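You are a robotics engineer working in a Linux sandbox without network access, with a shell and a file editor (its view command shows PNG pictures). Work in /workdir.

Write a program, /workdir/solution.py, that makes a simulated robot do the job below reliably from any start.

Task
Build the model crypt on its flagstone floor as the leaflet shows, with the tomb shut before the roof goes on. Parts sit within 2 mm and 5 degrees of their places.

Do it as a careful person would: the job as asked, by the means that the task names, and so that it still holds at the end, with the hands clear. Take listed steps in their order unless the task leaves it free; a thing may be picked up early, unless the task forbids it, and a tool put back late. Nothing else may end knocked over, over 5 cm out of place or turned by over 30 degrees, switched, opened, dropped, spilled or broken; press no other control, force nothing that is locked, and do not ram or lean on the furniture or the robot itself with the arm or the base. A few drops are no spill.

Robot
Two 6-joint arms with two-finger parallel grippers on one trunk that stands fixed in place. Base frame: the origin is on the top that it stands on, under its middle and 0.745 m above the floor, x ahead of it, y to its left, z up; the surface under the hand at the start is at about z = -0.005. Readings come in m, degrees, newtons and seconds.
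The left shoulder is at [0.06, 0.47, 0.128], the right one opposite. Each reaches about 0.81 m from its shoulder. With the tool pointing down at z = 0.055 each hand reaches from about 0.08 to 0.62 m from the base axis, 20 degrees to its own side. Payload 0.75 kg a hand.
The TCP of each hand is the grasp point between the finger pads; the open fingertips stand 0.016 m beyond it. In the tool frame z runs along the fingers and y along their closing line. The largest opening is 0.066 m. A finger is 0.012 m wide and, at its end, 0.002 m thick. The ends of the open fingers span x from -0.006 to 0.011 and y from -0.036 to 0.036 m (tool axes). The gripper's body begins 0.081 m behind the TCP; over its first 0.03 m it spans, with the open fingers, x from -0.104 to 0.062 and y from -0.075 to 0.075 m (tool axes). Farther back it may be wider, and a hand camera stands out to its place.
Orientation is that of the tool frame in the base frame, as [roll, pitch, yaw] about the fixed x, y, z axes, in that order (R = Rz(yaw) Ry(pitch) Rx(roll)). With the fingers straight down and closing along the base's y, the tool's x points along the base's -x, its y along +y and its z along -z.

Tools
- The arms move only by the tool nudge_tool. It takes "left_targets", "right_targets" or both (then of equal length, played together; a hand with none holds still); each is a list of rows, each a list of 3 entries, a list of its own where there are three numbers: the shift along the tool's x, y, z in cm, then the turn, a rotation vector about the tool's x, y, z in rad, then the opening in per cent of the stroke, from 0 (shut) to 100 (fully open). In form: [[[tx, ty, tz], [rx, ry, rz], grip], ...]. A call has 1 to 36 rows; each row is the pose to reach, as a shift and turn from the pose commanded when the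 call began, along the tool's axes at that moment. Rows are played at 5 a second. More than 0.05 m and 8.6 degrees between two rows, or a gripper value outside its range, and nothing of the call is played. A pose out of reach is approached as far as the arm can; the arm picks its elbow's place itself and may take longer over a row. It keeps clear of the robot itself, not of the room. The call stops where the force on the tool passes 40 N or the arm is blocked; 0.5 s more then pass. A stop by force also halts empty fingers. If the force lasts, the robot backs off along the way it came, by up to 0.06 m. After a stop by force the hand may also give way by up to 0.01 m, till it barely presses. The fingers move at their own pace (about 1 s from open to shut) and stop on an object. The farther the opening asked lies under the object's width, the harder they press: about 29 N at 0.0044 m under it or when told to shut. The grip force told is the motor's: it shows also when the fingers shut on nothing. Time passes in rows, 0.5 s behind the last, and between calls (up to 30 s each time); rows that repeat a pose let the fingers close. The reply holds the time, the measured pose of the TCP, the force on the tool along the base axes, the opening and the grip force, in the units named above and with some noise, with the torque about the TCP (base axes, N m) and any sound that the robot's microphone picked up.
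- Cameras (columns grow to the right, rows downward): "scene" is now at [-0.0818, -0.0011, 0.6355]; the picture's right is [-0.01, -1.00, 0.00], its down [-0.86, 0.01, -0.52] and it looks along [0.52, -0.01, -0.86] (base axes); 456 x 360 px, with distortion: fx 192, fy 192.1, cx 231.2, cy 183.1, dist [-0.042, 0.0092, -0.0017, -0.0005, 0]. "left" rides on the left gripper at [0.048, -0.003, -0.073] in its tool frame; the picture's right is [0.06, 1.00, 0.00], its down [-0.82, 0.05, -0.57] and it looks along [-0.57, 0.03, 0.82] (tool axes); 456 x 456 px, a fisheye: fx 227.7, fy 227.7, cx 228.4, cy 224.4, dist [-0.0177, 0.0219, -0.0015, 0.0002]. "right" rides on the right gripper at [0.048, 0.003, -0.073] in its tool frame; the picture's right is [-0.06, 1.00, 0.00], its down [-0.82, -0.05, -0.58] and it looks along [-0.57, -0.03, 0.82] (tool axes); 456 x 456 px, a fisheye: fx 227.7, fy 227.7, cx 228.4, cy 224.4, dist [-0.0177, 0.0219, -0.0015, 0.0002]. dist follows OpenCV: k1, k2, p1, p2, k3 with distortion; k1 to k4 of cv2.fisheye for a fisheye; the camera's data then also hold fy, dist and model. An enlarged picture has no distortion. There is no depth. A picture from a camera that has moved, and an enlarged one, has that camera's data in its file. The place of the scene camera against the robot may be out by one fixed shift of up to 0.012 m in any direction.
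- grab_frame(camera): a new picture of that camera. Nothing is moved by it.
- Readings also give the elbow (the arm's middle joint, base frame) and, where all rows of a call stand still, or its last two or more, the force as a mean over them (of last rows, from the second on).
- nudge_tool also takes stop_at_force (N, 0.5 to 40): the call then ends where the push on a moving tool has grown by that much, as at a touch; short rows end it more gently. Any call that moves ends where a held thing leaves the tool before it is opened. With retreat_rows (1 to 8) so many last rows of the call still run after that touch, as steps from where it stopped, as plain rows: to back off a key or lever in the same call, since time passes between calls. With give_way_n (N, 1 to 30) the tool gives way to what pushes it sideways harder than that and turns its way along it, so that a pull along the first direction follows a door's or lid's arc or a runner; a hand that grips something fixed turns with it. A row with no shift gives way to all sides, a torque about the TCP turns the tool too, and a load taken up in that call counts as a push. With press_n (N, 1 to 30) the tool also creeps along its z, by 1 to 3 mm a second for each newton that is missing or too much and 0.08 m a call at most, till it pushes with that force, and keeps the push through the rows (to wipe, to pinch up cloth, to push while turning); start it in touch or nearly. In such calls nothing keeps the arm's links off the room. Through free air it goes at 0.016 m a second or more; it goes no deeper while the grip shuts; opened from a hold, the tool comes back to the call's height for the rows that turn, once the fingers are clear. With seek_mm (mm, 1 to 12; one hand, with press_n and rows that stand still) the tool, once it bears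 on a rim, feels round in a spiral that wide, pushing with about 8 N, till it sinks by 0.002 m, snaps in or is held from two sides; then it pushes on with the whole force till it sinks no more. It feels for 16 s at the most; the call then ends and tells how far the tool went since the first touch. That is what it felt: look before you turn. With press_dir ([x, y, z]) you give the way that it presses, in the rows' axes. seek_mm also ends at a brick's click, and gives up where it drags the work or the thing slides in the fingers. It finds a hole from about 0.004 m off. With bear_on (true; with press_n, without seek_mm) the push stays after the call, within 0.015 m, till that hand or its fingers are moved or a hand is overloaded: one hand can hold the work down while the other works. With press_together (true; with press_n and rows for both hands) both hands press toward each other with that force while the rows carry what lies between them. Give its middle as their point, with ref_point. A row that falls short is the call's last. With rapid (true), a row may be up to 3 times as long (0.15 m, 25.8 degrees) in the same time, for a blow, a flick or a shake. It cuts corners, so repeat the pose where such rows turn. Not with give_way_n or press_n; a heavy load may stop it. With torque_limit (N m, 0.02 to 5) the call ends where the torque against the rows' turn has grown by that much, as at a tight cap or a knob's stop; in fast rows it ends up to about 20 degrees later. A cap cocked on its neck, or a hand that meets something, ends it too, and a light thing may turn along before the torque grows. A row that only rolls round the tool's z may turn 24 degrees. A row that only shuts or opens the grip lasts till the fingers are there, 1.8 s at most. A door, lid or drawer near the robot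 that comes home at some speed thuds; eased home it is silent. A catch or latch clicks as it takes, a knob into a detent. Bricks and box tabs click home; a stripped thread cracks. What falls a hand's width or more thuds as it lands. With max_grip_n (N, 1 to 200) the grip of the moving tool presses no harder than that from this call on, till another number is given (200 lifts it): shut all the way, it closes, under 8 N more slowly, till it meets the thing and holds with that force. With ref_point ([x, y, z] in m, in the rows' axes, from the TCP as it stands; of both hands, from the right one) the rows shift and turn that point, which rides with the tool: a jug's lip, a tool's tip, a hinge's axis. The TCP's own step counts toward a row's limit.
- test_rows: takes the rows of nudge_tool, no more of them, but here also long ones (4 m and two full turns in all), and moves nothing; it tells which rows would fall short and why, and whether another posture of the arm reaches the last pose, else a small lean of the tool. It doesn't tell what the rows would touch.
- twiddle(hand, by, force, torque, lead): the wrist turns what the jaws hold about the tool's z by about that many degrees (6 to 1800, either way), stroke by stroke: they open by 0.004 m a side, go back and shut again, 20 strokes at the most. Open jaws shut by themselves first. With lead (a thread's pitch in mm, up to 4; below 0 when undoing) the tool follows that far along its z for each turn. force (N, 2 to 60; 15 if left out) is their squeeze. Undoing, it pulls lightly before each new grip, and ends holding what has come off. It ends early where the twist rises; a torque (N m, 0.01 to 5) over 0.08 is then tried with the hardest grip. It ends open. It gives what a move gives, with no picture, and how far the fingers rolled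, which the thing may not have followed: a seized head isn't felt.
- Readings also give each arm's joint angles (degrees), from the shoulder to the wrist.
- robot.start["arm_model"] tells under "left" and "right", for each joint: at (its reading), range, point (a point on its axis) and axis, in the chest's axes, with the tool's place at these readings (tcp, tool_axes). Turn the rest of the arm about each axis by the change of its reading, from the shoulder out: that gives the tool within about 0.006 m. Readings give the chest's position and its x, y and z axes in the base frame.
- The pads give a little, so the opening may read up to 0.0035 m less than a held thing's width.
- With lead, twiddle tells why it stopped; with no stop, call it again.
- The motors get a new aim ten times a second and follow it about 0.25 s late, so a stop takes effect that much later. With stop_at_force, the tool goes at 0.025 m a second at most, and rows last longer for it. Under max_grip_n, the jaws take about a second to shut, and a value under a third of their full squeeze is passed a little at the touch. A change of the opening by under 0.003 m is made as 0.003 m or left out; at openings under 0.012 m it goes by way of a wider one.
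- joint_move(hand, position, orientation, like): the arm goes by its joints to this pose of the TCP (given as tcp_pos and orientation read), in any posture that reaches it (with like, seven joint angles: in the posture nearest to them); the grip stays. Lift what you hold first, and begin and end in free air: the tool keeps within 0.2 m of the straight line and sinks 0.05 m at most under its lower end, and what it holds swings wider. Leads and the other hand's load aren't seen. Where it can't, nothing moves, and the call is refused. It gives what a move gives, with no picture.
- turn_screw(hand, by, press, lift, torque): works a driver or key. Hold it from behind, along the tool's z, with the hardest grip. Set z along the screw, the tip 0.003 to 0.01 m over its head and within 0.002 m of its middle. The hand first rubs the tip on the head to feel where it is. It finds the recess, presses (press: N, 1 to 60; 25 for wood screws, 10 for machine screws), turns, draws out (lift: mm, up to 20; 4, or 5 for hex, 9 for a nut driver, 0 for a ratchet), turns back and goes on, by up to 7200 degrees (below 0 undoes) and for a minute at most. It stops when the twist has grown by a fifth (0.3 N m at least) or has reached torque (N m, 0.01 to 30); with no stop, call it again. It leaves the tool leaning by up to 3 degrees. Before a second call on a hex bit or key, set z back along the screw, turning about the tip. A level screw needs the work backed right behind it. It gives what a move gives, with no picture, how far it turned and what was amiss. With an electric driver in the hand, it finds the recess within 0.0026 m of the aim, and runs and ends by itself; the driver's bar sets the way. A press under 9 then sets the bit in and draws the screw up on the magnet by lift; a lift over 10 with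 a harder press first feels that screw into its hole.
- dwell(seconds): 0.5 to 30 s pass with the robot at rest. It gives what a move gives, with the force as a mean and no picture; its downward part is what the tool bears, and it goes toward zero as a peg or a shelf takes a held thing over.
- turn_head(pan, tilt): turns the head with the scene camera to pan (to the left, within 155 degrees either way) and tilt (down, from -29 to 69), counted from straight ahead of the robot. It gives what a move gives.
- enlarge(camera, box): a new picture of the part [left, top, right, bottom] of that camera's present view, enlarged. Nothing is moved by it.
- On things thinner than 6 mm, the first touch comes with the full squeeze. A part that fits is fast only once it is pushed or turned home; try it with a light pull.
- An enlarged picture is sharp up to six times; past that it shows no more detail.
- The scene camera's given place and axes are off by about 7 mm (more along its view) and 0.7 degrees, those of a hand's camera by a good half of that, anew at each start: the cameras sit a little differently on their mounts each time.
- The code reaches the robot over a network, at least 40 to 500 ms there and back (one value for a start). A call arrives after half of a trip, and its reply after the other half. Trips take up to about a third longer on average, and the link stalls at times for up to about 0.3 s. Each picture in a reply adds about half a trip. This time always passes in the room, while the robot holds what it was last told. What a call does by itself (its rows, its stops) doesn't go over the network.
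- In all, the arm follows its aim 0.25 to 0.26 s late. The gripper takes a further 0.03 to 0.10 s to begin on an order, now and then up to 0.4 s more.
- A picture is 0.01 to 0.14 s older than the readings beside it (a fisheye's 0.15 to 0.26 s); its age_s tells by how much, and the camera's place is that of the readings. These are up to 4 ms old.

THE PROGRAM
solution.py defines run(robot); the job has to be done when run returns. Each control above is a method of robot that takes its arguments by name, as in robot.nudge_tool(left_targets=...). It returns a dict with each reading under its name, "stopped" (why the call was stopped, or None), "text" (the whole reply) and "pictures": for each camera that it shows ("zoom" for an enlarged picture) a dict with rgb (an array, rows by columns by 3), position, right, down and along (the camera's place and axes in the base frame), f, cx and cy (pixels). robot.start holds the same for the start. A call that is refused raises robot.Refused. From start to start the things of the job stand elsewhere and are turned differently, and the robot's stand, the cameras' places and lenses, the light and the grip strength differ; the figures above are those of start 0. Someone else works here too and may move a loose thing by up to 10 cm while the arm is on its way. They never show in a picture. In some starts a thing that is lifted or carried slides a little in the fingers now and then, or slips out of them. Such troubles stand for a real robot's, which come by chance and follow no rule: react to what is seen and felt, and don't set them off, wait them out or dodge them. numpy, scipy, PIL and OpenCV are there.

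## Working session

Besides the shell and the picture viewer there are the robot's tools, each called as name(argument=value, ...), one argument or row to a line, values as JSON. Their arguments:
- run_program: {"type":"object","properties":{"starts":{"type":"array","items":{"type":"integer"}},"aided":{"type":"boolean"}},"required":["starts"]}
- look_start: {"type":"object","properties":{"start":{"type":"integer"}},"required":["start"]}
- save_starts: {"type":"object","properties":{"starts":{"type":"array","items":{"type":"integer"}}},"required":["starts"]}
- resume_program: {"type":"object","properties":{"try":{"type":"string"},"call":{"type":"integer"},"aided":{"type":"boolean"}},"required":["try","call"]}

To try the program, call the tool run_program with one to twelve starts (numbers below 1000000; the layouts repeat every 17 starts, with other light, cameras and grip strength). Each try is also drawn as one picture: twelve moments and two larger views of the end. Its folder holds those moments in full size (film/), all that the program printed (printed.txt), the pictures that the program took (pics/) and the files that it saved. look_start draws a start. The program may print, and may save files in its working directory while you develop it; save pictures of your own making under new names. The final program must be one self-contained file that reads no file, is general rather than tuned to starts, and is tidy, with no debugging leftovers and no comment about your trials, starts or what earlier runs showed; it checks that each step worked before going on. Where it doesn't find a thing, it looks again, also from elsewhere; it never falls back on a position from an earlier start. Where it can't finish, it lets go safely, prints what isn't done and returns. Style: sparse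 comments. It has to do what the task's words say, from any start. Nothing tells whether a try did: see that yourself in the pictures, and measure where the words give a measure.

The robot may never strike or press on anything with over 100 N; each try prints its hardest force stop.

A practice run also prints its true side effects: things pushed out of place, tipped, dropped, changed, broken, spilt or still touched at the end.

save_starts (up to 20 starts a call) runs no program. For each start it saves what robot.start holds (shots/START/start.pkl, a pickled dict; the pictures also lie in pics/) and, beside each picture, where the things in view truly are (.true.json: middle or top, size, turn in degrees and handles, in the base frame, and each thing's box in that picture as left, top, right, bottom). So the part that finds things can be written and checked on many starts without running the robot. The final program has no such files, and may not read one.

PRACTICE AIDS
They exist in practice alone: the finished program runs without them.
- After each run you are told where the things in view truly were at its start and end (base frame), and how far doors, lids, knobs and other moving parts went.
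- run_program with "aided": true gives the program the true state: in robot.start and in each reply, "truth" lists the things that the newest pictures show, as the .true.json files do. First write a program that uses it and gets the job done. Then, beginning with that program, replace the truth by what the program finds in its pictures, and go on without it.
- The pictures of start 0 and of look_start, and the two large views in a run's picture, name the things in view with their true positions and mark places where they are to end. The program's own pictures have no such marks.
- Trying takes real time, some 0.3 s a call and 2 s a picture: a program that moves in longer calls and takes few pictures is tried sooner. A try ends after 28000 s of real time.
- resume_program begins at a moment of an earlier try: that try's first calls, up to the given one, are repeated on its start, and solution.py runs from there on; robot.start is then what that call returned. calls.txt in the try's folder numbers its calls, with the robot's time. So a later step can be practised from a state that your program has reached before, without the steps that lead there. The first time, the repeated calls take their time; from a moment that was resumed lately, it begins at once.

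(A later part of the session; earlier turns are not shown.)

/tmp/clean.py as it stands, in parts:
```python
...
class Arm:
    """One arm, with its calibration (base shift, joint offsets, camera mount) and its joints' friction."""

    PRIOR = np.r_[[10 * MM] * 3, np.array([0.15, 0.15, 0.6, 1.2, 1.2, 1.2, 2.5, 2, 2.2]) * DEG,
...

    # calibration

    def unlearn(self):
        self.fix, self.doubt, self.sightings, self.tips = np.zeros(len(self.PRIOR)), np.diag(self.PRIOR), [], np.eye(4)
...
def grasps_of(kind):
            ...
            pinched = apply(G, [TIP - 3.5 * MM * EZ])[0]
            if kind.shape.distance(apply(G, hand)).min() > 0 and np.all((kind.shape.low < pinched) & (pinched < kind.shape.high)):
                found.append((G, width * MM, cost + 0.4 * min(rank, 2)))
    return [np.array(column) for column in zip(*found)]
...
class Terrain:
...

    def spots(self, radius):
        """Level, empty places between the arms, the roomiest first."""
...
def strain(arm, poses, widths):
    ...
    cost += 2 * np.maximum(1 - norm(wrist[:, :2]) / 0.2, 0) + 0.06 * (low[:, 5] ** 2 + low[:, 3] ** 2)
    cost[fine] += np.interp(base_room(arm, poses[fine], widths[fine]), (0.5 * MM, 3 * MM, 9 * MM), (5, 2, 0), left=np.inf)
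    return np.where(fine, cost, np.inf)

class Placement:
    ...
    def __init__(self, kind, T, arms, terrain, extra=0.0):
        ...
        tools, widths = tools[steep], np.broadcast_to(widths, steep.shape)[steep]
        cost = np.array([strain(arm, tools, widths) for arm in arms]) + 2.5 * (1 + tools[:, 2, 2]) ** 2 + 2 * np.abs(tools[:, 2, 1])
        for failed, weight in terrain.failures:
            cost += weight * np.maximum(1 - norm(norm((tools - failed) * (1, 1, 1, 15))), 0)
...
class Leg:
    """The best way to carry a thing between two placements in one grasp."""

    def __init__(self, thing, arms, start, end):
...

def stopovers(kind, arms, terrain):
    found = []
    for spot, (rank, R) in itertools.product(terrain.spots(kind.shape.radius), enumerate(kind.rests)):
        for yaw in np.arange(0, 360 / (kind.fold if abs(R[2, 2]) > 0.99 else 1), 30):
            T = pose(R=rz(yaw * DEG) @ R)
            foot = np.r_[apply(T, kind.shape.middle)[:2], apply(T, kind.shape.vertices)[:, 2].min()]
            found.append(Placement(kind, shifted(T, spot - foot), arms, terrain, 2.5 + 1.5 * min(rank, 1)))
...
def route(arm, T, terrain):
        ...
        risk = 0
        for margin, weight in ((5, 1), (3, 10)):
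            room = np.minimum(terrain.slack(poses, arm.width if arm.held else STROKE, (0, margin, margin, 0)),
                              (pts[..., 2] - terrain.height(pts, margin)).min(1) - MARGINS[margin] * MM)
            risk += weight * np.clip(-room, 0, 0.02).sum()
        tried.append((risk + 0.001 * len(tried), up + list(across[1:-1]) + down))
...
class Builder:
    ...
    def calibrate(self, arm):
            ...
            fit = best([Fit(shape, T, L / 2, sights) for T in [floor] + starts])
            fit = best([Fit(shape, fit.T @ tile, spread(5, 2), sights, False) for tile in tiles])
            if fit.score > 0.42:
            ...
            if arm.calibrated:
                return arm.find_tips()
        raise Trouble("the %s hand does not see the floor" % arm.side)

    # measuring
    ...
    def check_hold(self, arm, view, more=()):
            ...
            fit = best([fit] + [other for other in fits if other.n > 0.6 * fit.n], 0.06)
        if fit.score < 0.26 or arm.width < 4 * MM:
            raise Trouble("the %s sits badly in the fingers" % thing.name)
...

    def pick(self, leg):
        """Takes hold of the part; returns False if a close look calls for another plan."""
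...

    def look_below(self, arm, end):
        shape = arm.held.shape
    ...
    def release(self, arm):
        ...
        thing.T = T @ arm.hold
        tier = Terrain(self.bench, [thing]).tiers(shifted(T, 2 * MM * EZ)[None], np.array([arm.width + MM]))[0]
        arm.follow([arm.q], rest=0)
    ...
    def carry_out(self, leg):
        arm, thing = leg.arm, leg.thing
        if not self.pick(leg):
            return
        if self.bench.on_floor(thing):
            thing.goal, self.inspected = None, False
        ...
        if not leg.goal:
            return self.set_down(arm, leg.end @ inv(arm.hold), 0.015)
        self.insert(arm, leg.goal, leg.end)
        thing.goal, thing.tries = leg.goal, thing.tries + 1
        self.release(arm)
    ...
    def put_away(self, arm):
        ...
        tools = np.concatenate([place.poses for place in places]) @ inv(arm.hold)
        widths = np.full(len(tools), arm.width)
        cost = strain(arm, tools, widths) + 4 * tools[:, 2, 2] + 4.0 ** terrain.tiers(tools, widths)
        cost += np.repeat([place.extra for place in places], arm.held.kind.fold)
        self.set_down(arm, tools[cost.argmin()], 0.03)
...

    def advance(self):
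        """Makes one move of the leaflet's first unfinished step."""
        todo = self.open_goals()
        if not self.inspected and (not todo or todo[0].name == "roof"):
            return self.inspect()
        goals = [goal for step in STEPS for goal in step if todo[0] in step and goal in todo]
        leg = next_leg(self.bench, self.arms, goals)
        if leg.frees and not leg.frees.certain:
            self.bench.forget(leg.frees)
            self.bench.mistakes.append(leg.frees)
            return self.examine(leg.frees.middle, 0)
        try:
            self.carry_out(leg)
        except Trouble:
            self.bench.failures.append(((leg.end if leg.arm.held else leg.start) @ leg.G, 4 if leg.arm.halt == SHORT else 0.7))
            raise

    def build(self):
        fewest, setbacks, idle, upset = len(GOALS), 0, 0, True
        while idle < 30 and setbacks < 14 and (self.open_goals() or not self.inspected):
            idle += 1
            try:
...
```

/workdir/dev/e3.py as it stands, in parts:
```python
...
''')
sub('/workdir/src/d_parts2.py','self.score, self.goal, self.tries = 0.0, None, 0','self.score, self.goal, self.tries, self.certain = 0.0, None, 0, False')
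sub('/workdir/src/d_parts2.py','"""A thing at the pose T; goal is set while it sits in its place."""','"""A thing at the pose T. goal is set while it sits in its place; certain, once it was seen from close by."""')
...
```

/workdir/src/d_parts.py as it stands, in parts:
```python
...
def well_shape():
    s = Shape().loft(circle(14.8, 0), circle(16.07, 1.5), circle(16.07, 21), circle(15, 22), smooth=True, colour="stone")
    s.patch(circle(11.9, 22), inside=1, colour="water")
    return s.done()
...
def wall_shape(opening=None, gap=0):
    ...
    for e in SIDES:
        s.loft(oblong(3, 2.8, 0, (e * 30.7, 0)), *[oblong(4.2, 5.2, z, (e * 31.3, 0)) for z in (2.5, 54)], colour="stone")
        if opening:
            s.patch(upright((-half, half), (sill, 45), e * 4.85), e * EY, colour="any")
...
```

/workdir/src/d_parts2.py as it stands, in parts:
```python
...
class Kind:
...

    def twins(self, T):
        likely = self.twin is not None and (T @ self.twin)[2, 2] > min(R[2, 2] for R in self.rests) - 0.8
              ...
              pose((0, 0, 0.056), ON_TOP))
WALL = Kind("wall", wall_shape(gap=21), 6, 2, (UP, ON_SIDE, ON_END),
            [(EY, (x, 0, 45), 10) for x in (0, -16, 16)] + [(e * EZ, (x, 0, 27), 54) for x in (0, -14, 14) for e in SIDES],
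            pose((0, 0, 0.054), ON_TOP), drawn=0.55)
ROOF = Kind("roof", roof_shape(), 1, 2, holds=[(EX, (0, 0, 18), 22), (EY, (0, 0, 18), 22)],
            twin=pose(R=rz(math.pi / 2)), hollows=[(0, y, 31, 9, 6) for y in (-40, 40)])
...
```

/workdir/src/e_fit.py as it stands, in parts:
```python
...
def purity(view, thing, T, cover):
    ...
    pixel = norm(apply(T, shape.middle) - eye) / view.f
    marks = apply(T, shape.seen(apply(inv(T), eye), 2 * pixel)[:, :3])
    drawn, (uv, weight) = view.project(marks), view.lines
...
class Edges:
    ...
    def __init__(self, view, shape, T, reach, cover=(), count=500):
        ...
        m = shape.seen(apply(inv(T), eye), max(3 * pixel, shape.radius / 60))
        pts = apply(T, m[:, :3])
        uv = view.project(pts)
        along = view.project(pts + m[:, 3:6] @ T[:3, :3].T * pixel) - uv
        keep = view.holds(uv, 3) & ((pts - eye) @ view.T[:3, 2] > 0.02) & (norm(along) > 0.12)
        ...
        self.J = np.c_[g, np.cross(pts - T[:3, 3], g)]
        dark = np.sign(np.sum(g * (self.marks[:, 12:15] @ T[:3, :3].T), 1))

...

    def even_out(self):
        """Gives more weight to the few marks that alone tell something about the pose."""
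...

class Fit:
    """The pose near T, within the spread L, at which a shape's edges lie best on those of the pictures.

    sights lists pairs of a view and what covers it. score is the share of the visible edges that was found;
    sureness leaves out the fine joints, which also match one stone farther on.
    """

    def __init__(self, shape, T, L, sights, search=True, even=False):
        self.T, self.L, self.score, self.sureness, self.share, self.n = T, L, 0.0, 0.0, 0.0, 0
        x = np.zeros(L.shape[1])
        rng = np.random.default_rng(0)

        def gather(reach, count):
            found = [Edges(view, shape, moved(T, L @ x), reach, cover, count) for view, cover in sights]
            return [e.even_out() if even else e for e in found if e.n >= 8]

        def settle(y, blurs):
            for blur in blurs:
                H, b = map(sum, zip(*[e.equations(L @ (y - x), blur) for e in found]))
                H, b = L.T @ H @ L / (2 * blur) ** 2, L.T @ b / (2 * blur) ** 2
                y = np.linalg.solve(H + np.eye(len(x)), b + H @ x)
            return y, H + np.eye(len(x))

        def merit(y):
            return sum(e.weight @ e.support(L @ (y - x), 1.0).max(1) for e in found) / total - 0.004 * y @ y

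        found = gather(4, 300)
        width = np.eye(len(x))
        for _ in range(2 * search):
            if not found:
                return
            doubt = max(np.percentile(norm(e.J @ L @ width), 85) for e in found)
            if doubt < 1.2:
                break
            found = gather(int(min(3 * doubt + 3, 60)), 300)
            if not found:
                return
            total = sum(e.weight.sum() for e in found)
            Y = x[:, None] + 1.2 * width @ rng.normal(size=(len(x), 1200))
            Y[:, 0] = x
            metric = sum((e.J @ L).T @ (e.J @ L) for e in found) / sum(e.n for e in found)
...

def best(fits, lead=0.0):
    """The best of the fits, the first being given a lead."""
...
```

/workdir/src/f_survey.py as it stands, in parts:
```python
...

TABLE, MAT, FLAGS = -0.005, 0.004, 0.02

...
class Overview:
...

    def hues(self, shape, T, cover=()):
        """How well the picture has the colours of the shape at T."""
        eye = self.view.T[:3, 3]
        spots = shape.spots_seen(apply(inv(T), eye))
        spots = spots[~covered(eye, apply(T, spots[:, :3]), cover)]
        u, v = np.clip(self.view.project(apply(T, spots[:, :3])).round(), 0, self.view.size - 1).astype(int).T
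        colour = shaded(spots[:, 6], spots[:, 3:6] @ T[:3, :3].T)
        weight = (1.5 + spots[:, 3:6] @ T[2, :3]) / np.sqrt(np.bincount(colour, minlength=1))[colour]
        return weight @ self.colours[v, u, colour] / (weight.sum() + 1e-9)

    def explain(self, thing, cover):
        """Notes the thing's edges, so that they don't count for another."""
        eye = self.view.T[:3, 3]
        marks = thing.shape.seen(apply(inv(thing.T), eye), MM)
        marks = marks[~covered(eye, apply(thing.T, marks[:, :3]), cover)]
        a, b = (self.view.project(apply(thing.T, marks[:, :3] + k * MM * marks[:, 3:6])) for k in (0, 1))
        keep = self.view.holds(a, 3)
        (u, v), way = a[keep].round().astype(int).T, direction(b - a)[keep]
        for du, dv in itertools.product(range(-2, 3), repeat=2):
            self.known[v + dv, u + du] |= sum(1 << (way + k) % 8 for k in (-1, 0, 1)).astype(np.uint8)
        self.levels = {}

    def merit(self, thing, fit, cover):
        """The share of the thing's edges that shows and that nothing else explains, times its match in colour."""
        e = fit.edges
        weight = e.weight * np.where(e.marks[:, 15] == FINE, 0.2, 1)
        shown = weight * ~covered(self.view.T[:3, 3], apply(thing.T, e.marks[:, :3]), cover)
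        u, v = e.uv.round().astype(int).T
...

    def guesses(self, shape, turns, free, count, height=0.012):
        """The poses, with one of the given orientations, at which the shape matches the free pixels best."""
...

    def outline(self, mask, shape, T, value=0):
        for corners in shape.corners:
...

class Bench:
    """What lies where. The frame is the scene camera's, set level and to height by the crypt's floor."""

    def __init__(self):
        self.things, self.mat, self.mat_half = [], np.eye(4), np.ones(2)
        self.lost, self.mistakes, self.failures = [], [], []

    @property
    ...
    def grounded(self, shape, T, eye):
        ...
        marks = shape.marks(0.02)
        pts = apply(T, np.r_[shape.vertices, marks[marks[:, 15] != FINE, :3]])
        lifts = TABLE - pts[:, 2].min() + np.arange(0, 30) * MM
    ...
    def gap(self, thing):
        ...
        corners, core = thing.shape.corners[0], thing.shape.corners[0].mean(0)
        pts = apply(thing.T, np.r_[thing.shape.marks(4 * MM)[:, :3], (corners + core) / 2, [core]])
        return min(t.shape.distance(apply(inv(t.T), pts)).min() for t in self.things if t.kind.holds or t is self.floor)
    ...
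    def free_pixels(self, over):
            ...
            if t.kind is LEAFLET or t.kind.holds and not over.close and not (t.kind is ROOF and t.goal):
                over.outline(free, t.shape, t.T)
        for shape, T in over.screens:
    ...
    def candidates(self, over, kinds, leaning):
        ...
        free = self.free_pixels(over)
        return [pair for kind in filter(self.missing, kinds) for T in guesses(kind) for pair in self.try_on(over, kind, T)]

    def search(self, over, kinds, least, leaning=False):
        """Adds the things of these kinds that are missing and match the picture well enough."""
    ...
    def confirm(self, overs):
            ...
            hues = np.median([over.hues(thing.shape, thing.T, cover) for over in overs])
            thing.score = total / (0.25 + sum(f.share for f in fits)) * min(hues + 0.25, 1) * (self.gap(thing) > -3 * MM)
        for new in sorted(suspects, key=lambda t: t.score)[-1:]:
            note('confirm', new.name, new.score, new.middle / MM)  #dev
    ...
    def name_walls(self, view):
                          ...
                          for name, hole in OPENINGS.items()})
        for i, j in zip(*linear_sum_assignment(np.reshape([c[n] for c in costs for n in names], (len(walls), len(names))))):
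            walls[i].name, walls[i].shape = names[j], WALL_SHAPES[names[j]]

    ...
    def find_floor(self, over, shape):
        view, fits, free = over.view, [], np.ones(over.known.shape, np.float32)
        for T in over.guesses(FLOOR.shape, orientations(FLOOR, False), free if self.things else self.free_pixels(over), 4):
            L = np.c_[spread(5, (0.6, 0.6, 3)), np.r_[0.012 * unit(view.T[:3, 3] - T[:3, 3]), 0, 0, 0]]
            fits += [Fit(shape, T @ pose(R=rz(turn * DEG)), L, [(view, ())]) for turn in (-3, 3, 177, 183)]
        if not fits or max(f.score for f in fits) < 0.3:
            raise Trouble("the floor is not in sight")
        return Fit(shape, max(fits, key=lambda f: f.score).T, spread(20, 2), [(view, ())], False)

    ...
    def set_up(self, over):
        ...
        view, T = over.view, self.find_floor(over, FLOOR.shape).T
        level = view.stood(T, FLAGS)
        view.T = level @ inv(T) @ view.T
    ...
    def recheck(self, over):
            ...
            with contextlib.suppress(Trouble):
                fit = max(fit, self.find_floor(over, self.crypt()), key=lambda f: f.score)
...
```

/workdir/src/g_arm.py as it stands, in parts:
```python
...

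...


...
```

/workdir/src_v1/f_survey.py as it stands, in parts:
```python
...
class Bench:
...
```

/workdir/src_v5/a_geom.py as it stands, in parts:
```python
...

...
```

```bash
cd /workdir && cp -r src src_v6 && cd dev && python3 - <<'EOF'
from ed import *
P='/workdir/src/d_parts.py'; Q='/workdir/src/d_parts2.py'
sub('a_geom',"import contextlib\n",'''"""Builds the model crypt.

Things are found by fitting the edges of their shapes to pictures, and each arm is calibrated on the crypt's floor.
Every grasp and insertion is checked with the cameras. After a setback the bench is surveyed afresh, and the next
move is planned from what lies there. Poses are 4 x 4 matrices, in m and rad unless said otherwise.
"""
import collections
import contextlib
''')
# shapes
sub('c_shape','''FINE, CREASE, OUTLINE = -1, 0, 1
COLOURS = ("stone", "sand", "dark", "flame", "water", "gold", "mat", "any", "shaded stone", "shaded sand")
''','''FINE, CREASE, OUTLINE = -1, 0, 1
COLOURS = ("stone", "sand", "dark", "flame", "water", "gold", "mat", "any", "shaded stone", "shaded sand")
# Columns of the marks along a shape's edges, and of the spots on its faces.
PLACE, TANGENT, FACE_A, FACE_B, DARK, STYLE = *(slice(k, k + 3) for k in range(0, 15, 3)), 15
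NORMAL, COLOUR = slice(3, 6), 6
''')
sub('c_shape','''        """Points along the edges: place, tangent, both face normals, dark side, style."""
''','')
span('c_shape',"    def seen(self, eye, spacing):","def thinned",'''    def seen(self, eye, spacing):
        m = self.marks(spacing)
        sight = unit(eye - m[:, PLACE])
        a, b = np.sum(sight * m[:, FACE_A], 1), np.sum(sight * m[:, FACE_B], 1)
        m = m[np.where(m[:, STYLE] == OUTLINE, a * b < 0, np.maximum(a, b) > 0.1)]
        return m[~self.hides(eye, m[:, PLACE])]

    def spots_seen(self, eye):
        s = self.spots[np.sum(unit(eye - self.spots[:, PLACE]) * self.spots[:, NORMAL], 1) > 0.25]
        return s[~self.hides(eye, s[:, PLACE])]

    def sketch(self, sight, R):
        """64 marks and 32 spots that show when the shape is turned by R: offset, tangent, colour or -1."""
        key = tuple(np.round(5 * unit(sight @ R)))
        if key not in self.cache:
            eye = sight @ R + self.middle
            marks, spots = self.seen(eye, self.radius / 14), self.spots_seen(eye)
            marks, spots = thinned(marks[marks[:, STYLE] != FINE], 64), thinned(spots[np.argsort(spots[:, COLOUR])], 32)
            rows = np.zeros((96, 7)) - np.eye(7)[COLOUR]
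            rows[:len(marks), :COLOUR] = np.c_[marks[:, PLACE] - self.middle, marks[:, TANGENT]]
            rows[64:64 + len(spots)] = np.c_[spots[:, PLACE] - self.middle, spots[:, NORMAL], spots[:, COLOUR]]
            self.cache[key] = rows
        rows = self.cache[key]
        ways, colours = rows[:, TANGENT] @ R.T, rows[:, COLOUR]
        return np.c_[rows[:, PLACE] @ R.T, ways * (colours < 0)[:, None], shaded(colours, ways)]


''')
sub('c_shape',"depth(self.spots[:, :3] / MM)","depth(self.spots[:, PLACE] / MM)")
sub(P,'''    s = Shape().loft(circle(14.8, 0), circle(16.07, 1.5), circle(16.07, 21), circle(15, 22), smooth=True, colour="stone")
''','''    rings = circle(14.8, 0), circle(16.07, 1.5), circle(16.07, 21), circle(15, 22)
    s = Shape().loft(*rings, smooth=True, colour="stone")
''')
sub(P,'''        s.loft(oblong(3, 2.8, 0, (e * 30.7, 0)), *[oblong(4.2, 5.2, z, (e * 31.3, 0)) for z in (2.5, 54)], colour="stone")
''','''        tongue = [oblong(3, 2.8, 0, (e * 30.7, 0))] + [oblong(4.2, 5.2, z, (e * 31.3, 0)) for z in (2.5, 54)]
        s.loft(*tongue, colour="stone")
''')
span(Q,'WALL = Kind("wall"','ROOF = Kind','''WALL = Kind("wall", wall_shape(gap=21), 6, 2, (UP, ON_SIDE, ON_END),
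            [(EY, (x, 0, 45), 10) for x in (0, -16, 16)]
            + [(e * EZ, (x, 0, 27), 54) for x in (0, -14, 14) for e in SIDES], pose((0, 0, 0.054), ON_TOP), drawn=0.55)
''')
sub(Q,'''    def twins(self, T):''','''    def spun(self, R, step):
        """R turned about the vertical in steps of so many degrees, as far as that makes a difference."""
        return [rz(yaw * DEG) @ R for yaw in np.arange(0, 360 / (self.fold if abs(R[2, 2]) > 0.99 else 1), step)]

    def twins(self, T):''')
# fit
span('e_fit',"class Fit:","def best(",'''class Fit:
    """The pose near T, within the spread L, at which a shape's edges lie best on those of the pictures.

    sights lists pairs of a view and what covers it. share is the part of the edges that is in sight, and score
    the part of those that was found; sureness leaves out the fine joints, which also match one stone farther on.
    """

    PULL = 0.004

    def __init__(self, shape, T, L, sights, search=True, even=False):
        self.shape, self.T, self.L, self.sights, self.even = shape, T, L, sights, even
        self.score, self.sureness, self.share, self.n = 0.0, 0.0, 0.0, 0
        self.x, self.found, self.edges, self.hits = np.zeros(L.shape[1]), [], None, None
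        if search and self.gather(4, 300):
            self.search()
        self.refine()

    def gather(self, reach, count):
        T = moved(self.T, self.L @ self.x)
        found = [Edges(view, self.shape, T, reach, cover, count) for view, cover in self.sights]
        self.found = [e.even_out() if self.even else e for e in found if e.n >= 8]
        return self.found

    @property
    def total(self):
        return sum(e.weight.sum() for e in self.found)

    def support(self, y):
        return sum(e.weight @ e.support(self.L @ (y - self.x), 1.0).max(1) for e in self.found) / self.total

    def settle(self, y, blurs):
        L, x = self.L, self.x
        for blur in blurs:
            H, b = map(sum, zip(*[e.equations(L @ (y - x), blur) for e in self.found]))
            H, b = L.T @ H @ L / (2 * blur) ** 2, L.T @ b / (2 * blur) ** 2
            y = np.linalg.solve(H + np.eye(len(x)), b + H @ x)
        return y, H + np.eye(len(x))

    def fittest(self, Y, blur, metric):
        """Up to 20 of the columns of Y that match best and differ from each other."""
        value = sum(e.scores(self.L @ (Y - self.x[:, None]), blur) for e in self.found) / self.total
        Y = Y[:, np.argsort(self.PULL * np.sum(Y * Y, 0) - value)[:300]]
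        Z, elite = Y.T @ root(metric), []
        free = np.ones(len(Z), bool)
        while free.any() and len(elite) < 20:
            elite.append(np.argmax(free))
            free &= norm(Z - Z[elite[-1]]) > 0.8 * blur
        return Y[:, elite]

    def search(self):
        L, size, rng = self.L, len(self.x), np.random.default_rng(0)
        width = np.eye(size)
        for _ in range(2):
            doubt = max(np.percentile(norm(e.J @ L @ width), 85) for e in self.found)
            if doubt < 1.2 or not self.gather(int(min(3 * doubt + 3, 60)), 300):
                return
            Y = self.x[:, None] + 1.2 * width @ rng.normal(size=(size, 1200))
            Y[:, 0] = self.x
            metric = sum((e.J @ L).T @ (e.J @ L) for e in self.found) / sum(e.n for e in self.found)
            for blur in np.geomspace(np.clip(doubt / 3, 1.5, 5), 1.2, 4):
                top = self.fittest(Y, blur, metric)
                jitter = root(inv(4 * np.eye(size) + metric * 3 / blur ** 2))
                Y = np.c_[top, np.repeat(top, 30, 1) + jitter @ rng.normal(size=(size, 30 * top.shape[1]))]
            self.x = max((self.settle(y, (2, 1.5, 1.2, 1))[0] for y in top.T[:8]),
                         key=lambda y: self.support(y) - self.PULL * y @ y)
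            width = root(inv(np.eye(size) + metric * 40 / doubt ** 2))

    def refine(self):
        for blurs in ((2, 1.5, 1.2, 1), (1, 0.8, 0.7, 0.7)):
            if not self.gather(5, 700):
                return
            y, H = self.settle(self.x, blurs)
            self.hits = self.found[0].support(self.L @ (y - self.x), 1.0).max(1)
            score, self.x = self.support(y), y
        self.T, self.L = moved(self.T, self.L @ self.x), self.L @ root(inv(H))
        self.score, self.edges = score, self.found[0]
        self.n, self.share = sum(e.n for e in self.found), max(e.share for e in self.found)
        bold = self.edges.weight * (self.edges.marks[:, STYLE] != FINE)
        self.sureness = (bold @ self.hits + 8) / (bold.sum() + 20)


''')
sub('e_fit',"2 * pixel)[:, :3])","2 * pixel)[:, PLACE])")
sub('e_fit',"pts = apply(T, m[:, :3])","pts = apply(T, m[:, PLACE])")
sub('e_fit',"m[:, 3:6] @","m[:, TANGENT] @")
span('e_fit',"        dark = np.sign(np.sum(g *","    def even_out",'''        dark = np.sign(np.sum(g * (self.marks[:, DARK] @ T[:3, :3].T), 1))
        self.at, self.strength = self.scan(view, along, dark)

    def scan(self, view, along, dark):
        """How far from each mark the strongest edges lie, and how strong they are."""
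        s = np.arange(-self.reach - 2, self.reach + 3)
        grid = self.uv[:, None, None] + s[:, None] * self.normal[:, None, None]
        rows = sample(view.soft, grid + np.array([-1.5, 0, 1.5])[:, None, None] * along[:, None, None])
        profile = rows.mean(1)
        slope = (profile[:, 2:] - profile[:, :-2]) / 2
        power = norm(slope)
        lengthwise = norm(rows[:, 2, 2:-2] - rows[:, 0, 2:-2]) / 3
        a, b, c = power[:, :-2], power[:, 1:-1], power[:, 2:]
        peak = (b > a) & (b >= c) & (slope[:, 1:-1].sum(2) * dark[:, None] <= 0)
        faint = view.grain + profile[:, 2:-2].mean(2) / 80
        strength = peak * b ** 2 / (b ** 2 + faint ** 2 + 3 * lengthwise ** 2) * (0.7 + 0.3 * b / (b + 15))
        halo = cv2.dilate(np.ascontiguousarray(b), np.ones((1, 9))) if self.n else b
        strength *= np.minimum(1, 4 * b / (halo + 1e-6))
        where = s[2:-2] + (a - c) / np.minimum(2 * (a - 2 * b + c), -1e-6) * peak
        top = np.argsort(-strength, 1)[:, :3 + self.reach // 3]
        return np.take_along_axis(where, top, 1), np.take_along_axis(strength, top, 1)

''')
# survey
sub('f_survey',"TABLE, MAT, FLAGS = -0.005, 0.004, 0.02","TABLE, MAT, FLAGSTONES = -0.005, 0.004, 0.02  # heights")
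sub('f_survey',", FLAGS)",", FLAGSTONES)")
span('f_survey',"    def hues(self","    def merit(self",'''    def hues(self, shape, T, cover=()):
        """How well the picture has the colours of the shape at T."""
        eye = self.view.T[:3, 3]
        spots = shape.spots_seen(apply(inv(T), eye))
        spots = spots[~covered(eye, apply(T, spots[:, PLACE]), cover)]
        u, v = np.clip(self.view.project(apply(T, spots[:, PLACE])).round(), 0, self.view.size - 1).astype(int).T
        colour = shaded(spots[:, COLOUR], spots[:, NORMAL] @ T[:3, :3].T)
        weight = (1.5 + spots[:, NORMAL] @ T[2, :3]) / np.sqrt(np.bincount(colour, minlength=1))[colour]
        return weight @ self.colours[v, u, colour] / (weight.sum() + 1e-9)

    def explain(self, thing, cover):
        """Notes the thing's edges, so that they don't count for another."""
        eye = self.view.T[:3, 3]
        marks = thing.shape.seen(apply(inv(thing.T), eye), MM)
        marks = marks[~covered(eye, apply(thing.T, marks[:, PLACE]), cover)]
        a, b = (self.view.project(apply(thing.T, marks[:, PLACE] + k * MM * marks[:, TANGENT])) for k in (0, 1))
        keep = self.view.holds(a, 3)
        (u, v), way = a[keep].round().astype(int).T, direction(b - a)[keep]
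        for du, dv in itertools.product(range(-2, 3), repeat=2):
            self.known[v + dv, u + du] |= sum(1 << (way + k) % 8 for k in (-1, 0, 1)).astype(np.uint8)
        self.levels = {}

''')
sub('f_survey',"e.marks[:, 15]","e.marks[:, STYLE]")
sub('f_survey',"e.marks[:, :3]","e.marks[:, PLACE]")
span('f_survey',"    def guesses(self, shape","    def outline(self",'''    def promising(self, shape, maps, free):
        """Patches of pixels that have the shape's main colour and edges of several directions, the best first."""
        main = maps[8 + shaded(np.bincount(shape.spots[:, COLOUR].astype(int)).argmax(), UP)].max(0) * free
        near = cv2.erode(free, np.ones((3, 3))) * cv2.dilate(main, np.ones((3, 3)))
        busy = np.array([cv2.blur(m * near, (25, 25)) for m in maps[:8]])
        busy = np.min([busy[k] + busy[k - 1] + busy[k - 2] + busy[k - 3] for k in range(8)], 0)
        worth = (cv2.blur(main, (11, 11)) > 0.2) * (cv2.blur(main, (25, 25)) > 0.2) * busy
        vu = np.argwhere((worth > 0.08) & (np.indices(worth.shape).sum(0) % 2 == 0))
        cells = vu // 20 @ (1000, 1)
        return sorted((vu[cells == cell] for cell in np.unique(cells)), key=lambda patch: -worth[tuple(patch.T)].max())

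    def matches(self, shape, turns, free, height):
        """The score, middle and orientation of the best matches in each promising patch."""
        view, eye, pad, sketches = self.view, self.view.T[:3, 3], 40, {}
        scale = 2 ** (round(2 * math.log2(max(shape.radius * view.f / eye[2] / 21, 1.4))) / 2)
        maps = self.level(scale)
        free = cv2.resize(free, maps.shape[:0:-1], interpolation=cv2.INTER_AREA)
        padded = np.pad(maps * free + 0.4 * (1 - free), ((0, 0), (pad, pad), (pad, pad)))
        strides = np.array(padded.strides) // padded.itemsize
        for vu in self.promising(shape, maps, free)[:25000 // len(turns)]:
            centres = view.on_level((vu[:, ::-1] + 0.5) * scale - 0.5, MAT + height)
            centre = centres.mean(0)
            key = tuple(np.round(4 * unit(eye - centre)))
            if key not in sketches:
                sketches[key] = np.array([shape.sketch(eye - centre, R) for R in turns])
            J = (view.project(centre + MM * np.eye(3)) - view.project(centre)) / (MM * scale)
            offset, along = sketches[key][..., PLACE] @ J, sketches[key][..., TANGENT] @ J
            colour = sketches[key][..., COLOUR].astype(int)
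            index = np.where(colour < 0, direction(along), 8 + colour) * strides[0]
            index += np.clip(np.round(offset), -pad, pad).astype(int) @ strides[:0:-1]
            weights = np.stack([norm(along), colour >= 0], 1).astype(np.float32)
            values = padded.take(index[..., None] + (vu + pad) @ strides[1:])
            score = (weights / weights.sum(2, keepdims=True) @ values).prod(1)
            if self.close:  # edge-on, a part would match any pair of lines
                marks = offset * (colour < 0)[..., None]
                bulk = np.abs(np.linalg.det(marks.transpose(0, 2, 1) @ marks))
                score *= (bulk / bulk.max())[:, None] ** 0.2
            for k in np.argsort(-score.max(1))[:12]:
                yield score[k].max(), centres[score[k].argmax()], turns[k]

    def guesses(self, shape, turns, free, count, height=0.012):
        """Unlike poses, each with one of the given orientations, at which the shape matches the free pixels."""
        kept = []
        for score, p, R in sorted(self.matches(shape, turns, free, height), key=lambda match: -match[0]):
            close = [Q for q, Q in kept if math.dist(p, q) < 0.4 * shape.radius]
            crowded = len(close) > 3 or sum(math.dist(p, q) < 2 * shape.radius for q, _ in kept) > 9
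            if score > 0.2 and len(kept) < count and not crowded and all(np.sum(Q * R) < 2.75 for Q in close):
                kept.append((p, R))
        return [pose(p - R @ shape.middle, R) for p, R in kept]

''')
span('f_survey',"    def outline(self","class Bench",'''    def blot(self, mask, shape, T):
        for corners in shape.corners:
            cv2.fillConvexPoly(mask, cv2.convexHull(self.view.project(apply(T, corners)).round().astype(int)), 0)


def orientations(kind, leaning):
    """The ways in which a thing rests on a level top, or all ways."""
    rests, step = list(kind.rests), 7.5 if kind.hollows else 10
    if leaning:
        rests += [rx(tilt * DEG) @ rz(roll * DEG) for tilt in range(15, 180, 15)
                  for roll in range(0, 360 // kind.fold, 30)]
        step = 15
    return [R for rest in rests for R in kind.spun(rest, step)]


''')
sub('f_survey',"over.outline(","over.blot(")
sub('f_survey','''    """What lies where. The frame is the scene camera's, set level and to height by the crypt's floor."""
''','''    """What lies where. The frame is the scene camera's, set level and to height by the crypt's floor.

    lost: things as they were last known. mistakes: things that were not where they were taken to be.
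    failures: tool poses that did not work, each with a cost.
    """
''')
sub('f_survey',"marks[marks[:, 15] != FINE, :3]","marks[marks[:, STYLE] != FINE, PLACE]")
sub('f_survey',"marks(4 * MM)[:, :3]","marks(4 * MM)[:, PLACE]")
sub('f_survey',"""        return [pair for kind in filter(self.missing, kinds) for T in guesses(kind) for pair in self.try_on(over, kind, T)]
""","""        return [pair for kind in filter(self.missing, kinds) for T in guesses(kind)
                for pair in self.try_on(over, kind, T)]
""")
sub('f_survey',"""            thing.score = total / (0.25 + sum(f.share for f in fits)) * min(hues + 0.25, 1) * (self.gap(thing) > -3 * MM)
""","""            has_room = self.gap(thing) > -3 * MM
            thing.score = has_room * total / (0.25 + sum(f.share for f in fits)) * min(hues + 0.25, 1)
""")
sub('f_survey',"""        for i, j in zip(*linear_sum_assignment(np.reshape([c[n] for c in costs for n in names], (len(walls), len(names))))):
""","""        table = np.reshape([cost[name] for cost in costs for name in names], (len(walls), len(names)))
        for i, j in zip(*linear_sum_assignment(table)):
""")
sub('f_survey',"""        view, fits, free = over.view, [], np.ones(over.known.shape, np.float32)
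        for T in over.guesses(FLOOR.shape, orientations(FLOOR, False), free if self.things else self.free_pixels(over), 4):
""","""        view, fits = over.view, []
        free = np.ones(over.known.shape, np.float32) if self.things else self.free_pixels(over)
        for T in over.guesses(FLOOR.shape, orientations(FLOOR, False), free, 4):
""")
sub('f_survey',"""        if not fits or max(f.score for f in fits) < 0.3:
            raise Trouble("the floor is not in sight")
        return Fit(shape, max(fits, key=lambda f: f.score).T,""","""        if not fits or best(fits).score < 0.3:
            raise Trouble("the floor is not in sight")
        return Fit(shape, best(fits).T,""")
sub('f_survey',"fit = max(fit, self.find_floor(over, self.crypt()), key=lambda f: f.score)","fit = best([fit, self.find_floor(over, self.crypt())])")
sub('f_survey',"""            fit = Fit(thing.shape, thing.T, spread(2, 2), [(view, self.cover(thing))])
            if thing in self.mistakes or fit.share > 0.35 and over.merit(Thing(thing.kind, fit.T), fit, self.cover(thing)) < 0.3:
""","""            cover = self.cover(thing)
            fit = Fit(thing.shape, thing.T, spread(2, 2), [(view, cover)])
            if thing in self.mistakes or fit.share > 0.35 and over.merit(Thing(thing.kind, fit.T), fit, cover) < 0.3:
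""")
sub('f_survey',"[(view, ())], False)","[(view, ())], search=False)")
t='''class Trouble(Exception):
    """A step did not work out."""


'''
sub('g_arm',t,'')
sub('a_geom',"# ---------------------------------------------------------------- geometry",t+"# ---------------------------------------------------------------- geometry")
EOF
grep -n 'TIERS\|MARGINS\|slack(\|height(\|SHORT\|SLAB\|\[:, :3\]' ../src/[f-i]*.py | cut -c1-170
```

```text
../src/g_arm.py:6:SHORT = "out of reach"
../src/g_arm.py:186:        self.halt = self.reply["stopped"] or SHORT * (SHORT in self.reply["text"])
../src/h_plan.py:5:MARGINS = np.array([0, 2, 4, 7, 12, 20])
../src/h_plan.py:6:TIERS = [(8 * MM, 2, 4, 0.0), (5 * MM, 1, 3, 0.7), (2.5 * MM, 0, 1, 3.0)]  # finger gap, margins of tips and hand, cost
../src/h_plan.py:29:    return (HAND_POINTS[:, :3] + apart[..., None] * EY) @ poses[:, :3, :3].transpose(0, 2, 1) + poses[:, None, :3, 3]
../src/h_plan.py:39:            hand = HAND_POINTS[:, :3] + EY * HAND_POINTS[:, 3:4] * (width / 2 + 1.5) * MM
../src/h_plan.py:62:        discs = [cv2.getStructuringElement(cv2.MORPH_ELLIPSE, (2 * m + 1, 2 * m + 1)) for m in MARGINS]
../src/h_plan.py:65:    def height(self, pts, margin):
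../src/h_plan.py:70:    def slack(self, poses, widths, tier):
../src/h_plan.py:75:        room = pts[..., 2] - self.height(pts, np.where(bulky, coarse, fine))
../src/h_plan.py:76:        return (room - MM * np.where(bulky, MARGINS[coarse], MARGINS[fine] / 2)).min(1)
../src/h_plan.py:81:        for k, limits in enumerate(TIERS):
../src/h_plan.py:83:            tier[which] += self.slack(poses[which], widths[which], limits) < 0
../src/h_plan.py:109:        pts = hand_at(aims, np.broadcast_to(widths, near.shape)[near], TIERS[0][0]) - SHOULDER[arm.side] * EY
../src/h_plan.py:139:        cost[:, near] += np.array([tier[3] for tier in TIERS] + [np.inf])[terrain.tiers(tools[near], widths[near])]
../src/h_plan.py:196:        return thing.shape.distance(apply(inv(thing.T) @ stuck.T, stuck.shape.marks(4 * MM)[:, :3])).min()
../src/h_plan.py:263:    load = apply(arm.hold, thinned(arm.held.shape.marks(6 * MM)[:, :3], 400)) if arm.held else TIP[None]
../src/h_plan.py:277:            room = np.minimum(terrain.slack(poses, arm.width if arm.held else STROKE, (0, margin, margin, 0)),
../src/h_plan.py:278:                              (pts[..., 2] - terrain.height(pts, margin)).min(1) - MARGINS[margin] * MM)
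../src/i_build.py:5:SLAB = 14 * MM
../src/i_build.py:55:        slack = Terrain(self.bench).slack(poses, STROKE, (0, 5, 5, 0))
../src/i_build.py:224:        fit = best(fits, 0.08 if arm.width < SLAB and not more else 0.015)
../src/i_build.py:238:        hidden = edges.weight * covered(view.T[:3, 3], apply(floor, edges.marks[:, :3]), [(thing.shape, thing.T, -2 * MM)])
../src/i_build.py:316:        rise = np.clip(0.012 - Terrain(self.bench).slack(planned[None], STROKE, (0, 3, 3, 0))[0], 0.04, 0.1)
../src/i_build.py:335:                   opening=min(leg.width + 2 * TIERS[tier][0], STROKE))
../src/i_build.py:387:        if Terrain(self.bench, [thing]).slack(T[None], arm.width + MM, (0, 0, 0, 0))[0] < -3 * MM:
../src/i_build.py:433:        arm.grip(min(arm.width + MM + 2 * TIERS[min(tier, 2)][0], STROKE), 3)
../src/i_build.py:535:            self.bench.failures.append(((leg.end if leg.arm.held else leg.start) @ leg.G, 4 if leg.arm.halt == SHORT else 0.7))
```

```bash
cd /workdir/dev && python3 - <<'EOF'
from ed import *
sub('g_arm','SHORT = "out','OUT_OF_REACH = "out')
sub('g_arm','''self.halt = self.reply["stopped"] or SHORT * (SHORT in self.reply["text"])''','''self.halt = self.reply["stopped"] or (OUT_OF_REACH if OUT_OF_REACH in self.reply["text"] else "")''')
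sub('g_arm','''    """One arm, with its calibration (base shift, joint offsets, camera mount) and its joints' friction."""
''','''    """One arm. fix holds its calibration: base pose, joint offsets, camera mount, and sag under load.

    hold is the pose of the held thing in the tool's frame. bias is added to the aim of fine moves.
    """
''')
span('h_plan',"MARGINS = np.array","TIP = ",'''# How far the fingers open beyond a part, how many mm their tips and the rest of the hand keep clear, and the cost.
Tier = collections.namedtuple("Tier", "gap tips hand cost")
TIERS = [Tier(8 * MM, 4, 12, 0.0), Tier(5 * MM, 2, 7, 0.7), Tier(2.5 * MM, 0, 2, 3.0)]
MARGINS = (0, 2, 4, 7, 12, 20)
''')
sub('h_plan',"""            if kind.shape.distance(apply(G, hand)).min() > 0 and np.all((kind.shape.low < pinched) & (pinched < kind.shape.high)):
""","""            on_part = np.all((kind.shape.low < pinched) & (pinched < kind.shape.high))
            if on_part and kind.shape.distance(apply(G, hand)).min() > 0:
""")
span('h_plan',"    def height(self, pts, margin):","    def spots(self",'''    def height(self, pts, margin):
        cells = np.clip(((pts[..., :2] - self.LOW[:2]) / MM + 0.5).astype(int), 0, self.SIZE - 1)
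        top = self.maps[np.searchsorted(MARGINS, margin), cells[..., 0], cells[..., 1]]
        return TABLE + top * MM + 0.05 * (top == 255)

    def slack(self, poses, widths, tips=0, hand=0, gap=0):
        """How far the hand could sink from each pose before it comes nearer to something than these margins."""
        bulky = HAND_POINTS[:, 2] < -10 * MM
        pts = hand_at(poses, widths, gap)
        room = pts[..., 2] - self.height(pts, np.where(bulky, hand, tips))
        return (room - MM * np.where(bulky, hand, tips / 2)).min(1)

    def tiers(self, poses, widths):
        """For each pose the first tier at which the hand is clear, or one past the last."""
        found, widths = np.zeros(len(poses), int), np.broadcast_to(widths, len(poses))
        for k, tier in enumerate(TIERS):
            which = np.flatnonzero(found == k)
            found[which] += self.slack(poses[which], widths[which], tier.tips, tier.hand, tier.gap) < 0
        return found

''')
sub('h_plan',"TIERS[0][0])","TIERS[0].gap)")
sub('h_plan',"""    cost[fine] += np.interp(base_room(arm, poses[fine], widths[fine]), (0.5 * MM, 3 * MM, 9 * MM), (5, 2, 0), left=np.inf)
""","""    clear = base_room(arm, poses[fine], np.broadcast_to(widths, len(poses))[fine])
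    cost[fine] += np.interp(clear / MM, (0.5, 3, 9), (5, 2, 0), left=np.inf)
""")
sub('h_plan',"""        cost = np.array([strain(arm, tools, widths) for arm in arms]) + 2.5 * (1 + tools[:, 2, 2]) ** 2 + 2 * np.abs(tools[:, 2, 1])
""","""        slant = 2.5 * (1 + tools[:, 2, 2]) ** 2 + 2 * np.abs(tools[:, 2, 1])
        cost = np.array([strain(arm, tools, widths) + slant for arm in arms])
""")
sub('h_plan',"""        cost[:, near] += np.array([tier[3] for tier in TIERS] + [np.inf])[terrain.tiers(tools[near], widths[near])]
""","""        cost[:, near] += np.take([tier.cost for tier in TIERS] + [np.inf], terrain.tiers(tools[near], widths[near]))
""")
sub('h_plan',"""    for spot, (rank, R) in itertools.product(terrain.spots(kind.shape.radius), enumerate(kind.rests)):
        for yaw in np.arange(0, 360 / (kind.fold if abs(R[2, 2]) > 0.99 else 1), 30):
            T = pose(R=rz(yaw * DEG) @ R)
""","""    for spot, (rank, rest) in itertools.product(terrain.spots(kind.shape.radius), enumerate(kind.rests)):
        for R in kind.spun(rest, 30):
            T = pose(R=R)
""")
sub('h_plan','''def stopovers(kind, arms, terrain):
''','''def stopovers(kind, arms, terrain):
    """Placements in the free places of the bench."""
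''')
sub('h_plan',"marks(4 * MM)[:, :3]","marks(4 * MM)[:, PLACE]")
sub('h_plan',"marks(6 * MM)[:, :3]","marks(6 * MM)[:, PLACE]")
sub('h_plan',"""        for margin, weight in ((5, 1), (3, 10)):
            room = np.minimum(terrain.slack(poses, arm.width if arm.held else STROKE, (0, margin, margin, 0)),
                              (pts[..., 2] - terrain.height(pts, margin)).min(1) - MARGINS[margin] * MM)
""","""        for margin, weight in ((20, 1), (7, 10)):
            room = np.minimum(terrain.slack(poses, arm.width if arm.held else STROKE, margin, margin),
                              (pts[..., 2] - terrain.height(pts, margin)).min(1) - margin * MM)
""")
sub('h_plan','''    """The best way to carry a thing between two placements in one grasp."""
''','''    """The best way to carry a thing between two placements in one grasp G; frees is a part that it makes room for."""
''')
B='i_build'
sub(B,"SLAB = 14 * MM\n\n\n","")
sub(B,"""        fit = best(fits, 0.08 if arm.width < SLAB and not more else 0.015)
""","""        edge_on = arm.width < 14 * MM and not more
        fit = best(fits, 0.08 if edge_on else 0.015)
""")
sub(B,"STROKE, (0, 5, 5, 0))","STROKE, 20, 20)")
sub(B,"arm.width + MM, (0, 0, 0, 0))","arm.width + MM)")
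sub(B,"""        hidden = edges.weight * covered(view.T[:3, 3], apply(floor, edges.marks[:, :3]), [(thing.shape, thing.T, -2 * MM)])
""","""        pts = apply(floor, edges.marks[:, PLACE])
        hidden = edges.weight * covered(view.T[:3, 3], pts, [(thing.shape, thing.T, -2 * MM)])
""")
sub(B,"spread(5, 2), sights, False)","spread(5, 2), sights, search=False)")
span(B,"    def pick(self, leg):","    def look_below",'''    def approach(self, leg):
        """Measures the part from above. Returns the tier for the grasp, or None if what shows calls for a new plan."""
        arm, thing, planned = leg.arm, leg.thing, leg.start @ leg.G
        thing.T = leg.start
        tightest = np.clip(Terrain(self.bench, [thing]).tiers(planned[None], leg.width)[0], 1, len(TIERS) - 1)
        rise = np.clip(0.012 - Terrain(self.bench).slack(planned[None], STROKE, 7, 7)[0], 0.04, 0.1)
        if base_room(arm, planned[None], STROKE)[0] < 5 * MM:
            rise = 0.09
        self.move(arm, shifted(planned, EZ * rise), STROKE)
        view = arm.look(ball(thing.middle, thing.shape.radius + 0.015))
        self.identify(arm, view, thing)
        if leg.goal and not thing.tries and np.all(misfit(thing, thing.T, leg.end) < (3, 3, 5)):  # it fell into place
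            thing.goal, thing.tries = leg.goal, 1
            self.inspect()
            return None
        self.check_neighbours(arm, view, thing)
        T = thing.T @ leg.G
        tier = Terrain(self.bench, [thing]).tiers(T[None], leg.width)[0]
        if tier > tightest or norm(delta(planned, T)[3:]) > 10 * DEG or np.isinf(strain(arm, T[None], leg.width)[0]):
            return None
        return TIERS[tier]

    def pick(self, leg, tier):
        arm, thing, T = leg.arm, leg.thing, leg.thing.T @ leg.G
        above = shifted(T, EZ * (arm.T[2, 3] - T[2, 3] - 5 * MM))
        clear = apply(thing.T, thing.shape.vertices)[:, 2].max() - apply(T, TIP)[2] + 3 * MM
        tight = tier is not TIERS[0]
        near = shifted(T, EZ * (clear + 4 * MM)) if tight else T
        arm.travel(arm.line(arm.T, above) + arm.line(above, near), pace=0.012, wait=2,
                   opening=min(leg.width + 2 * tier.gap, STROKE))
        if tight:
            self.hover(arm, shifted(T, EZ * clear), TIP[None], 1.1 * MM)
            arm.follow(arm.line(arm.T, moved(T, arm.bias)), pace=0.006)
        view = arm.look(ball(thing.middle, thing.shape.radius))
        fit = self.sight(arm, view, thing, thing.T, spread(1, (0.3, 0.3, 0.8)))
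        note('  down', TIERS.index(tier), fit.score, delta(thing.T, fit.T) / U, delta(T, arm.T) / U)  #dev
        if fit.score < 0.28:
            raise Trouble("the %s is not between the fingers" % thing.name)
        if norm((fit.T @ leg.G - arm.T)[:3, 3]) > 1.8 * MM:
            self.hover(arm, fit.T @ leg.G, TIP[None], 1.4 * MM)
        error = delta(pose(TIP), inv(arm.T) @ fit.T @ leg.G @ pose(TIP))
        arm.grip(0)
        note('  grip', arm.width / MM, error / U)  #dev
        if not -4.5 * MM < arm.width - leg.width < 1.5 * MM:
            if arm.shut:
                self.bench.mistakes.append(thing)
            arm.grip(min(max(arm.width, leg.width) + 6 * MM, STROKE))
            raise Trouble("the fingers did not close on the " + thing.name)
        arm.held, arm.hold = thing, moved(pose(TIP), error * (1, 0, 1, 0, 1, 0)) @ pose(-TIP) @ inv(leg.G)

''')
sub(B,"""        if not self.pick(leg):
            return
""","""        tier = self.approach(leg)
        if not tier:
            return
        self.pick(leg, tier)
""")
sub(B,"""            return self.set_down(arm, leg.end @ inv(arm.hold), 0.015)
""","""            self.set_down(arm, leg.end @ inv(arm.hold), 0.015)
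            return
""")
sub(B,"arm.width < 4 * MM","arm.shut")
sub('g_arm',"""    # calibration

""","""    @property
    def shut(self):
        return self.width < 4 * MM

    # calibration

""")
sub(B,"""shifted(T, 2 * MM * EZ)[None], np.array([arm.width + MM]))[0]""","""shifted(T, 2 * MM * EZ)[None], arm.width + MM)[0]""")
sub(B,"TIERS[min(tier, 2)][0]","TIERS[min(tier, len(TIERS) - 1)].gap")
sub(B,"""        widths = np.full(len(tools), arm.width)
        cost = strain(arm, tools, widths) + 4 * tools[:, 2, 2] + 4.0 ** terrain.tiers(tools, widths)
""","""        cost = strain(arm, tools, arm.width) + 4 * tools[:, 2, 2] + 4.0 ** terrain.tiers(tools, arm.width)
""")
span(B,"    def advance(self):","    def build(self",'''    def advance(self):
        """Makes one move of the leaflet's first unfinished step; all is inspected before the roof and at the end."""
        todo = self.open_goals()
        if not self.inspected and (not todo or todo[0].name == ROOF.name):
            self.inspect()
            return
        goals = [goal for step in STEPS for goal in step if todo[0] in step and goal in todo]
        leg = next_leg(self.bench, self.arms, goals)
        if leg.frees and not leg.frees.certain:
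            self.bench.forget(leg.frees)
            self.bench.mistakes.append(leg.frees)
            self.examine(leg.frees.middle, 0)
            return
        try:
            self.carry_out(leg)
        except Trouble:
            place = leg.end if leg.arm.held else leg.start
            self.bench.failures.append((place @ leg.G, 4 if leg.arm.halt == OUT_OF_REACH else 0.7))
            raise

''')
sub(B,"""                return arm.find_tips()
""","""                arm.find_tips()
                return
""")
EOF
cd ..; grep -n '.\{121,\}' src/[a-i]*.py | grep -v '#dev'; cat src/[a-i]*.py | grep -v '#dev' > /tmp/clean.py; python3 dev/unused.py /tmp/clean.py; python3 --version; cd dev; cat p1.py | head -50; cat se.py | head -30
```

```text
def run
undefined set()
Python 3.13.15
from lib import *
from multiprocessing import Pool
import lib
lib.note=lambda *a: print('   ',*a)
cv2.setNumThreads(1)
det=load('det.pkl')
class R: start=load('/workdir/shots/0/start.pkl')
def one(n):
    t0=time.time(); arms=[Arm(R,s) for s in SHOULDER]; b=Bench(); _,b.mat,b.mat_half,th=det[n]
    K={k.name:k for k in (FLOOR,LEAFLET,PILLAR_RACK,WALL_RACK)+PARTS}
    for name,T in th:
        t=Thing(K.get(name,WALL),T); t.name=name; b.things.append(t)
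    out=[]; lv=[]
    for step in STEPS:
        for _ in range(20):
            goals=[g for g in step if g not in [t.goal for t in b.things]]
            if not goals: break
            try: leg=next_leg(b,arms,goals)
            except Trouble as e: out.append('FAIL '+goals[0].name); break
            a=leg.arm; A,B=leg.start@leg.G,leg.end@leg.G; ter=Terrain(b,[leg.thing])
            tiers=ter.tiers(np.array([A,B]),np.array([leg.width]*2))
            a.q=route(a,shifted(A,EZ*.05),ter)[-1]; a.q=a.joints(A); a.held,a.hold,a.width=leg.thing,inv(leg.G),leg.width
            p=route(a,shifted(B,EZ*.02),ter); a.q=p[-1]; a.held=None
            out.append('%s%s%s%.1f%s'%(a.side[0].upper(),leg.thing.name[:2],':' if leg.goal else '>>',leg.cost,'' if leg.cost<1.5 else '(%.0f/%.0f t%d%d)'%(math.acos(min(1,-A[2,2]))/DEG,math.acos(min(1,-B[2,2]))/DEG,*tiers)))
            leg.thing.T,leg.thing.goal=leg.end,leg.goal
    print(n,int(n)%17,'%.0fs'%(time.time()-t0),len(out),' '.join(o for o in out if '(' in o or 'FAIL' in o or sys.argv[1:]),flush=True)
Pool(2).map(one,sys.argv[1:] or [n for n in det if int(n)>100 or n=='30'],1)
from t6 import *
from multiprocessing import Pool
cv2.setNumThreads(1)
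def one(run):
    R=[]
    for p in sorted(glob.glob(f'/workdir/runs/{run}/k*.pkl')):
        k=int(p[-7:-4]); tag=pickle.load(open(p,'rb'))['tag']
        if tag not in('seated','inspect'): continue
        b,A,v,s,d=builder_of(run,k); B=b.bench
        for t in B.built[1:]: t.goal=min([g for g in GOALS if g.name==t.name],key=lambda g:norm((B.floor.T@g.T-t.T)[:3,3]))
        for t in ([s] if tag=='seated' else B.built[1:]):
            out=[]; lib.note=lambda *a:out.append(a); T0=t.T
            try: r=b.check_seated(A,v,t)
            except Trouble: r=-9; B.things.append(t)
            a=out[0]; t.T=T0
            R.append((t.kind.name,run,k,tag,r,a[2],a[3],purity(v,t,T0,b.cover(A,t)),a[5]))
    return R
if __name__=='__main__':
    R=sum(Pool(2).map(one,[p.split('/')[-2] for p in sorted(glob.glob('/workdir/runs/02[57]*/printed.txt'))],1),[])
    pickle.dump(R,open('se.pkl','wb'))
    for n in sorted({r[0] for r in R}):
        X=[r for r in R if r[0]==n and r[4]]; a=np.array([r[5:8] for r in X])
        print(n,len(X),*[np.percentile(a[:,i],[0,10,50]) for i in (1,2)])
        for r in X:
            if r[4]<0 or r[7]<.8: print('   ',r[1],r[2],r[3],np.array(r[4:8]),r[8])
```

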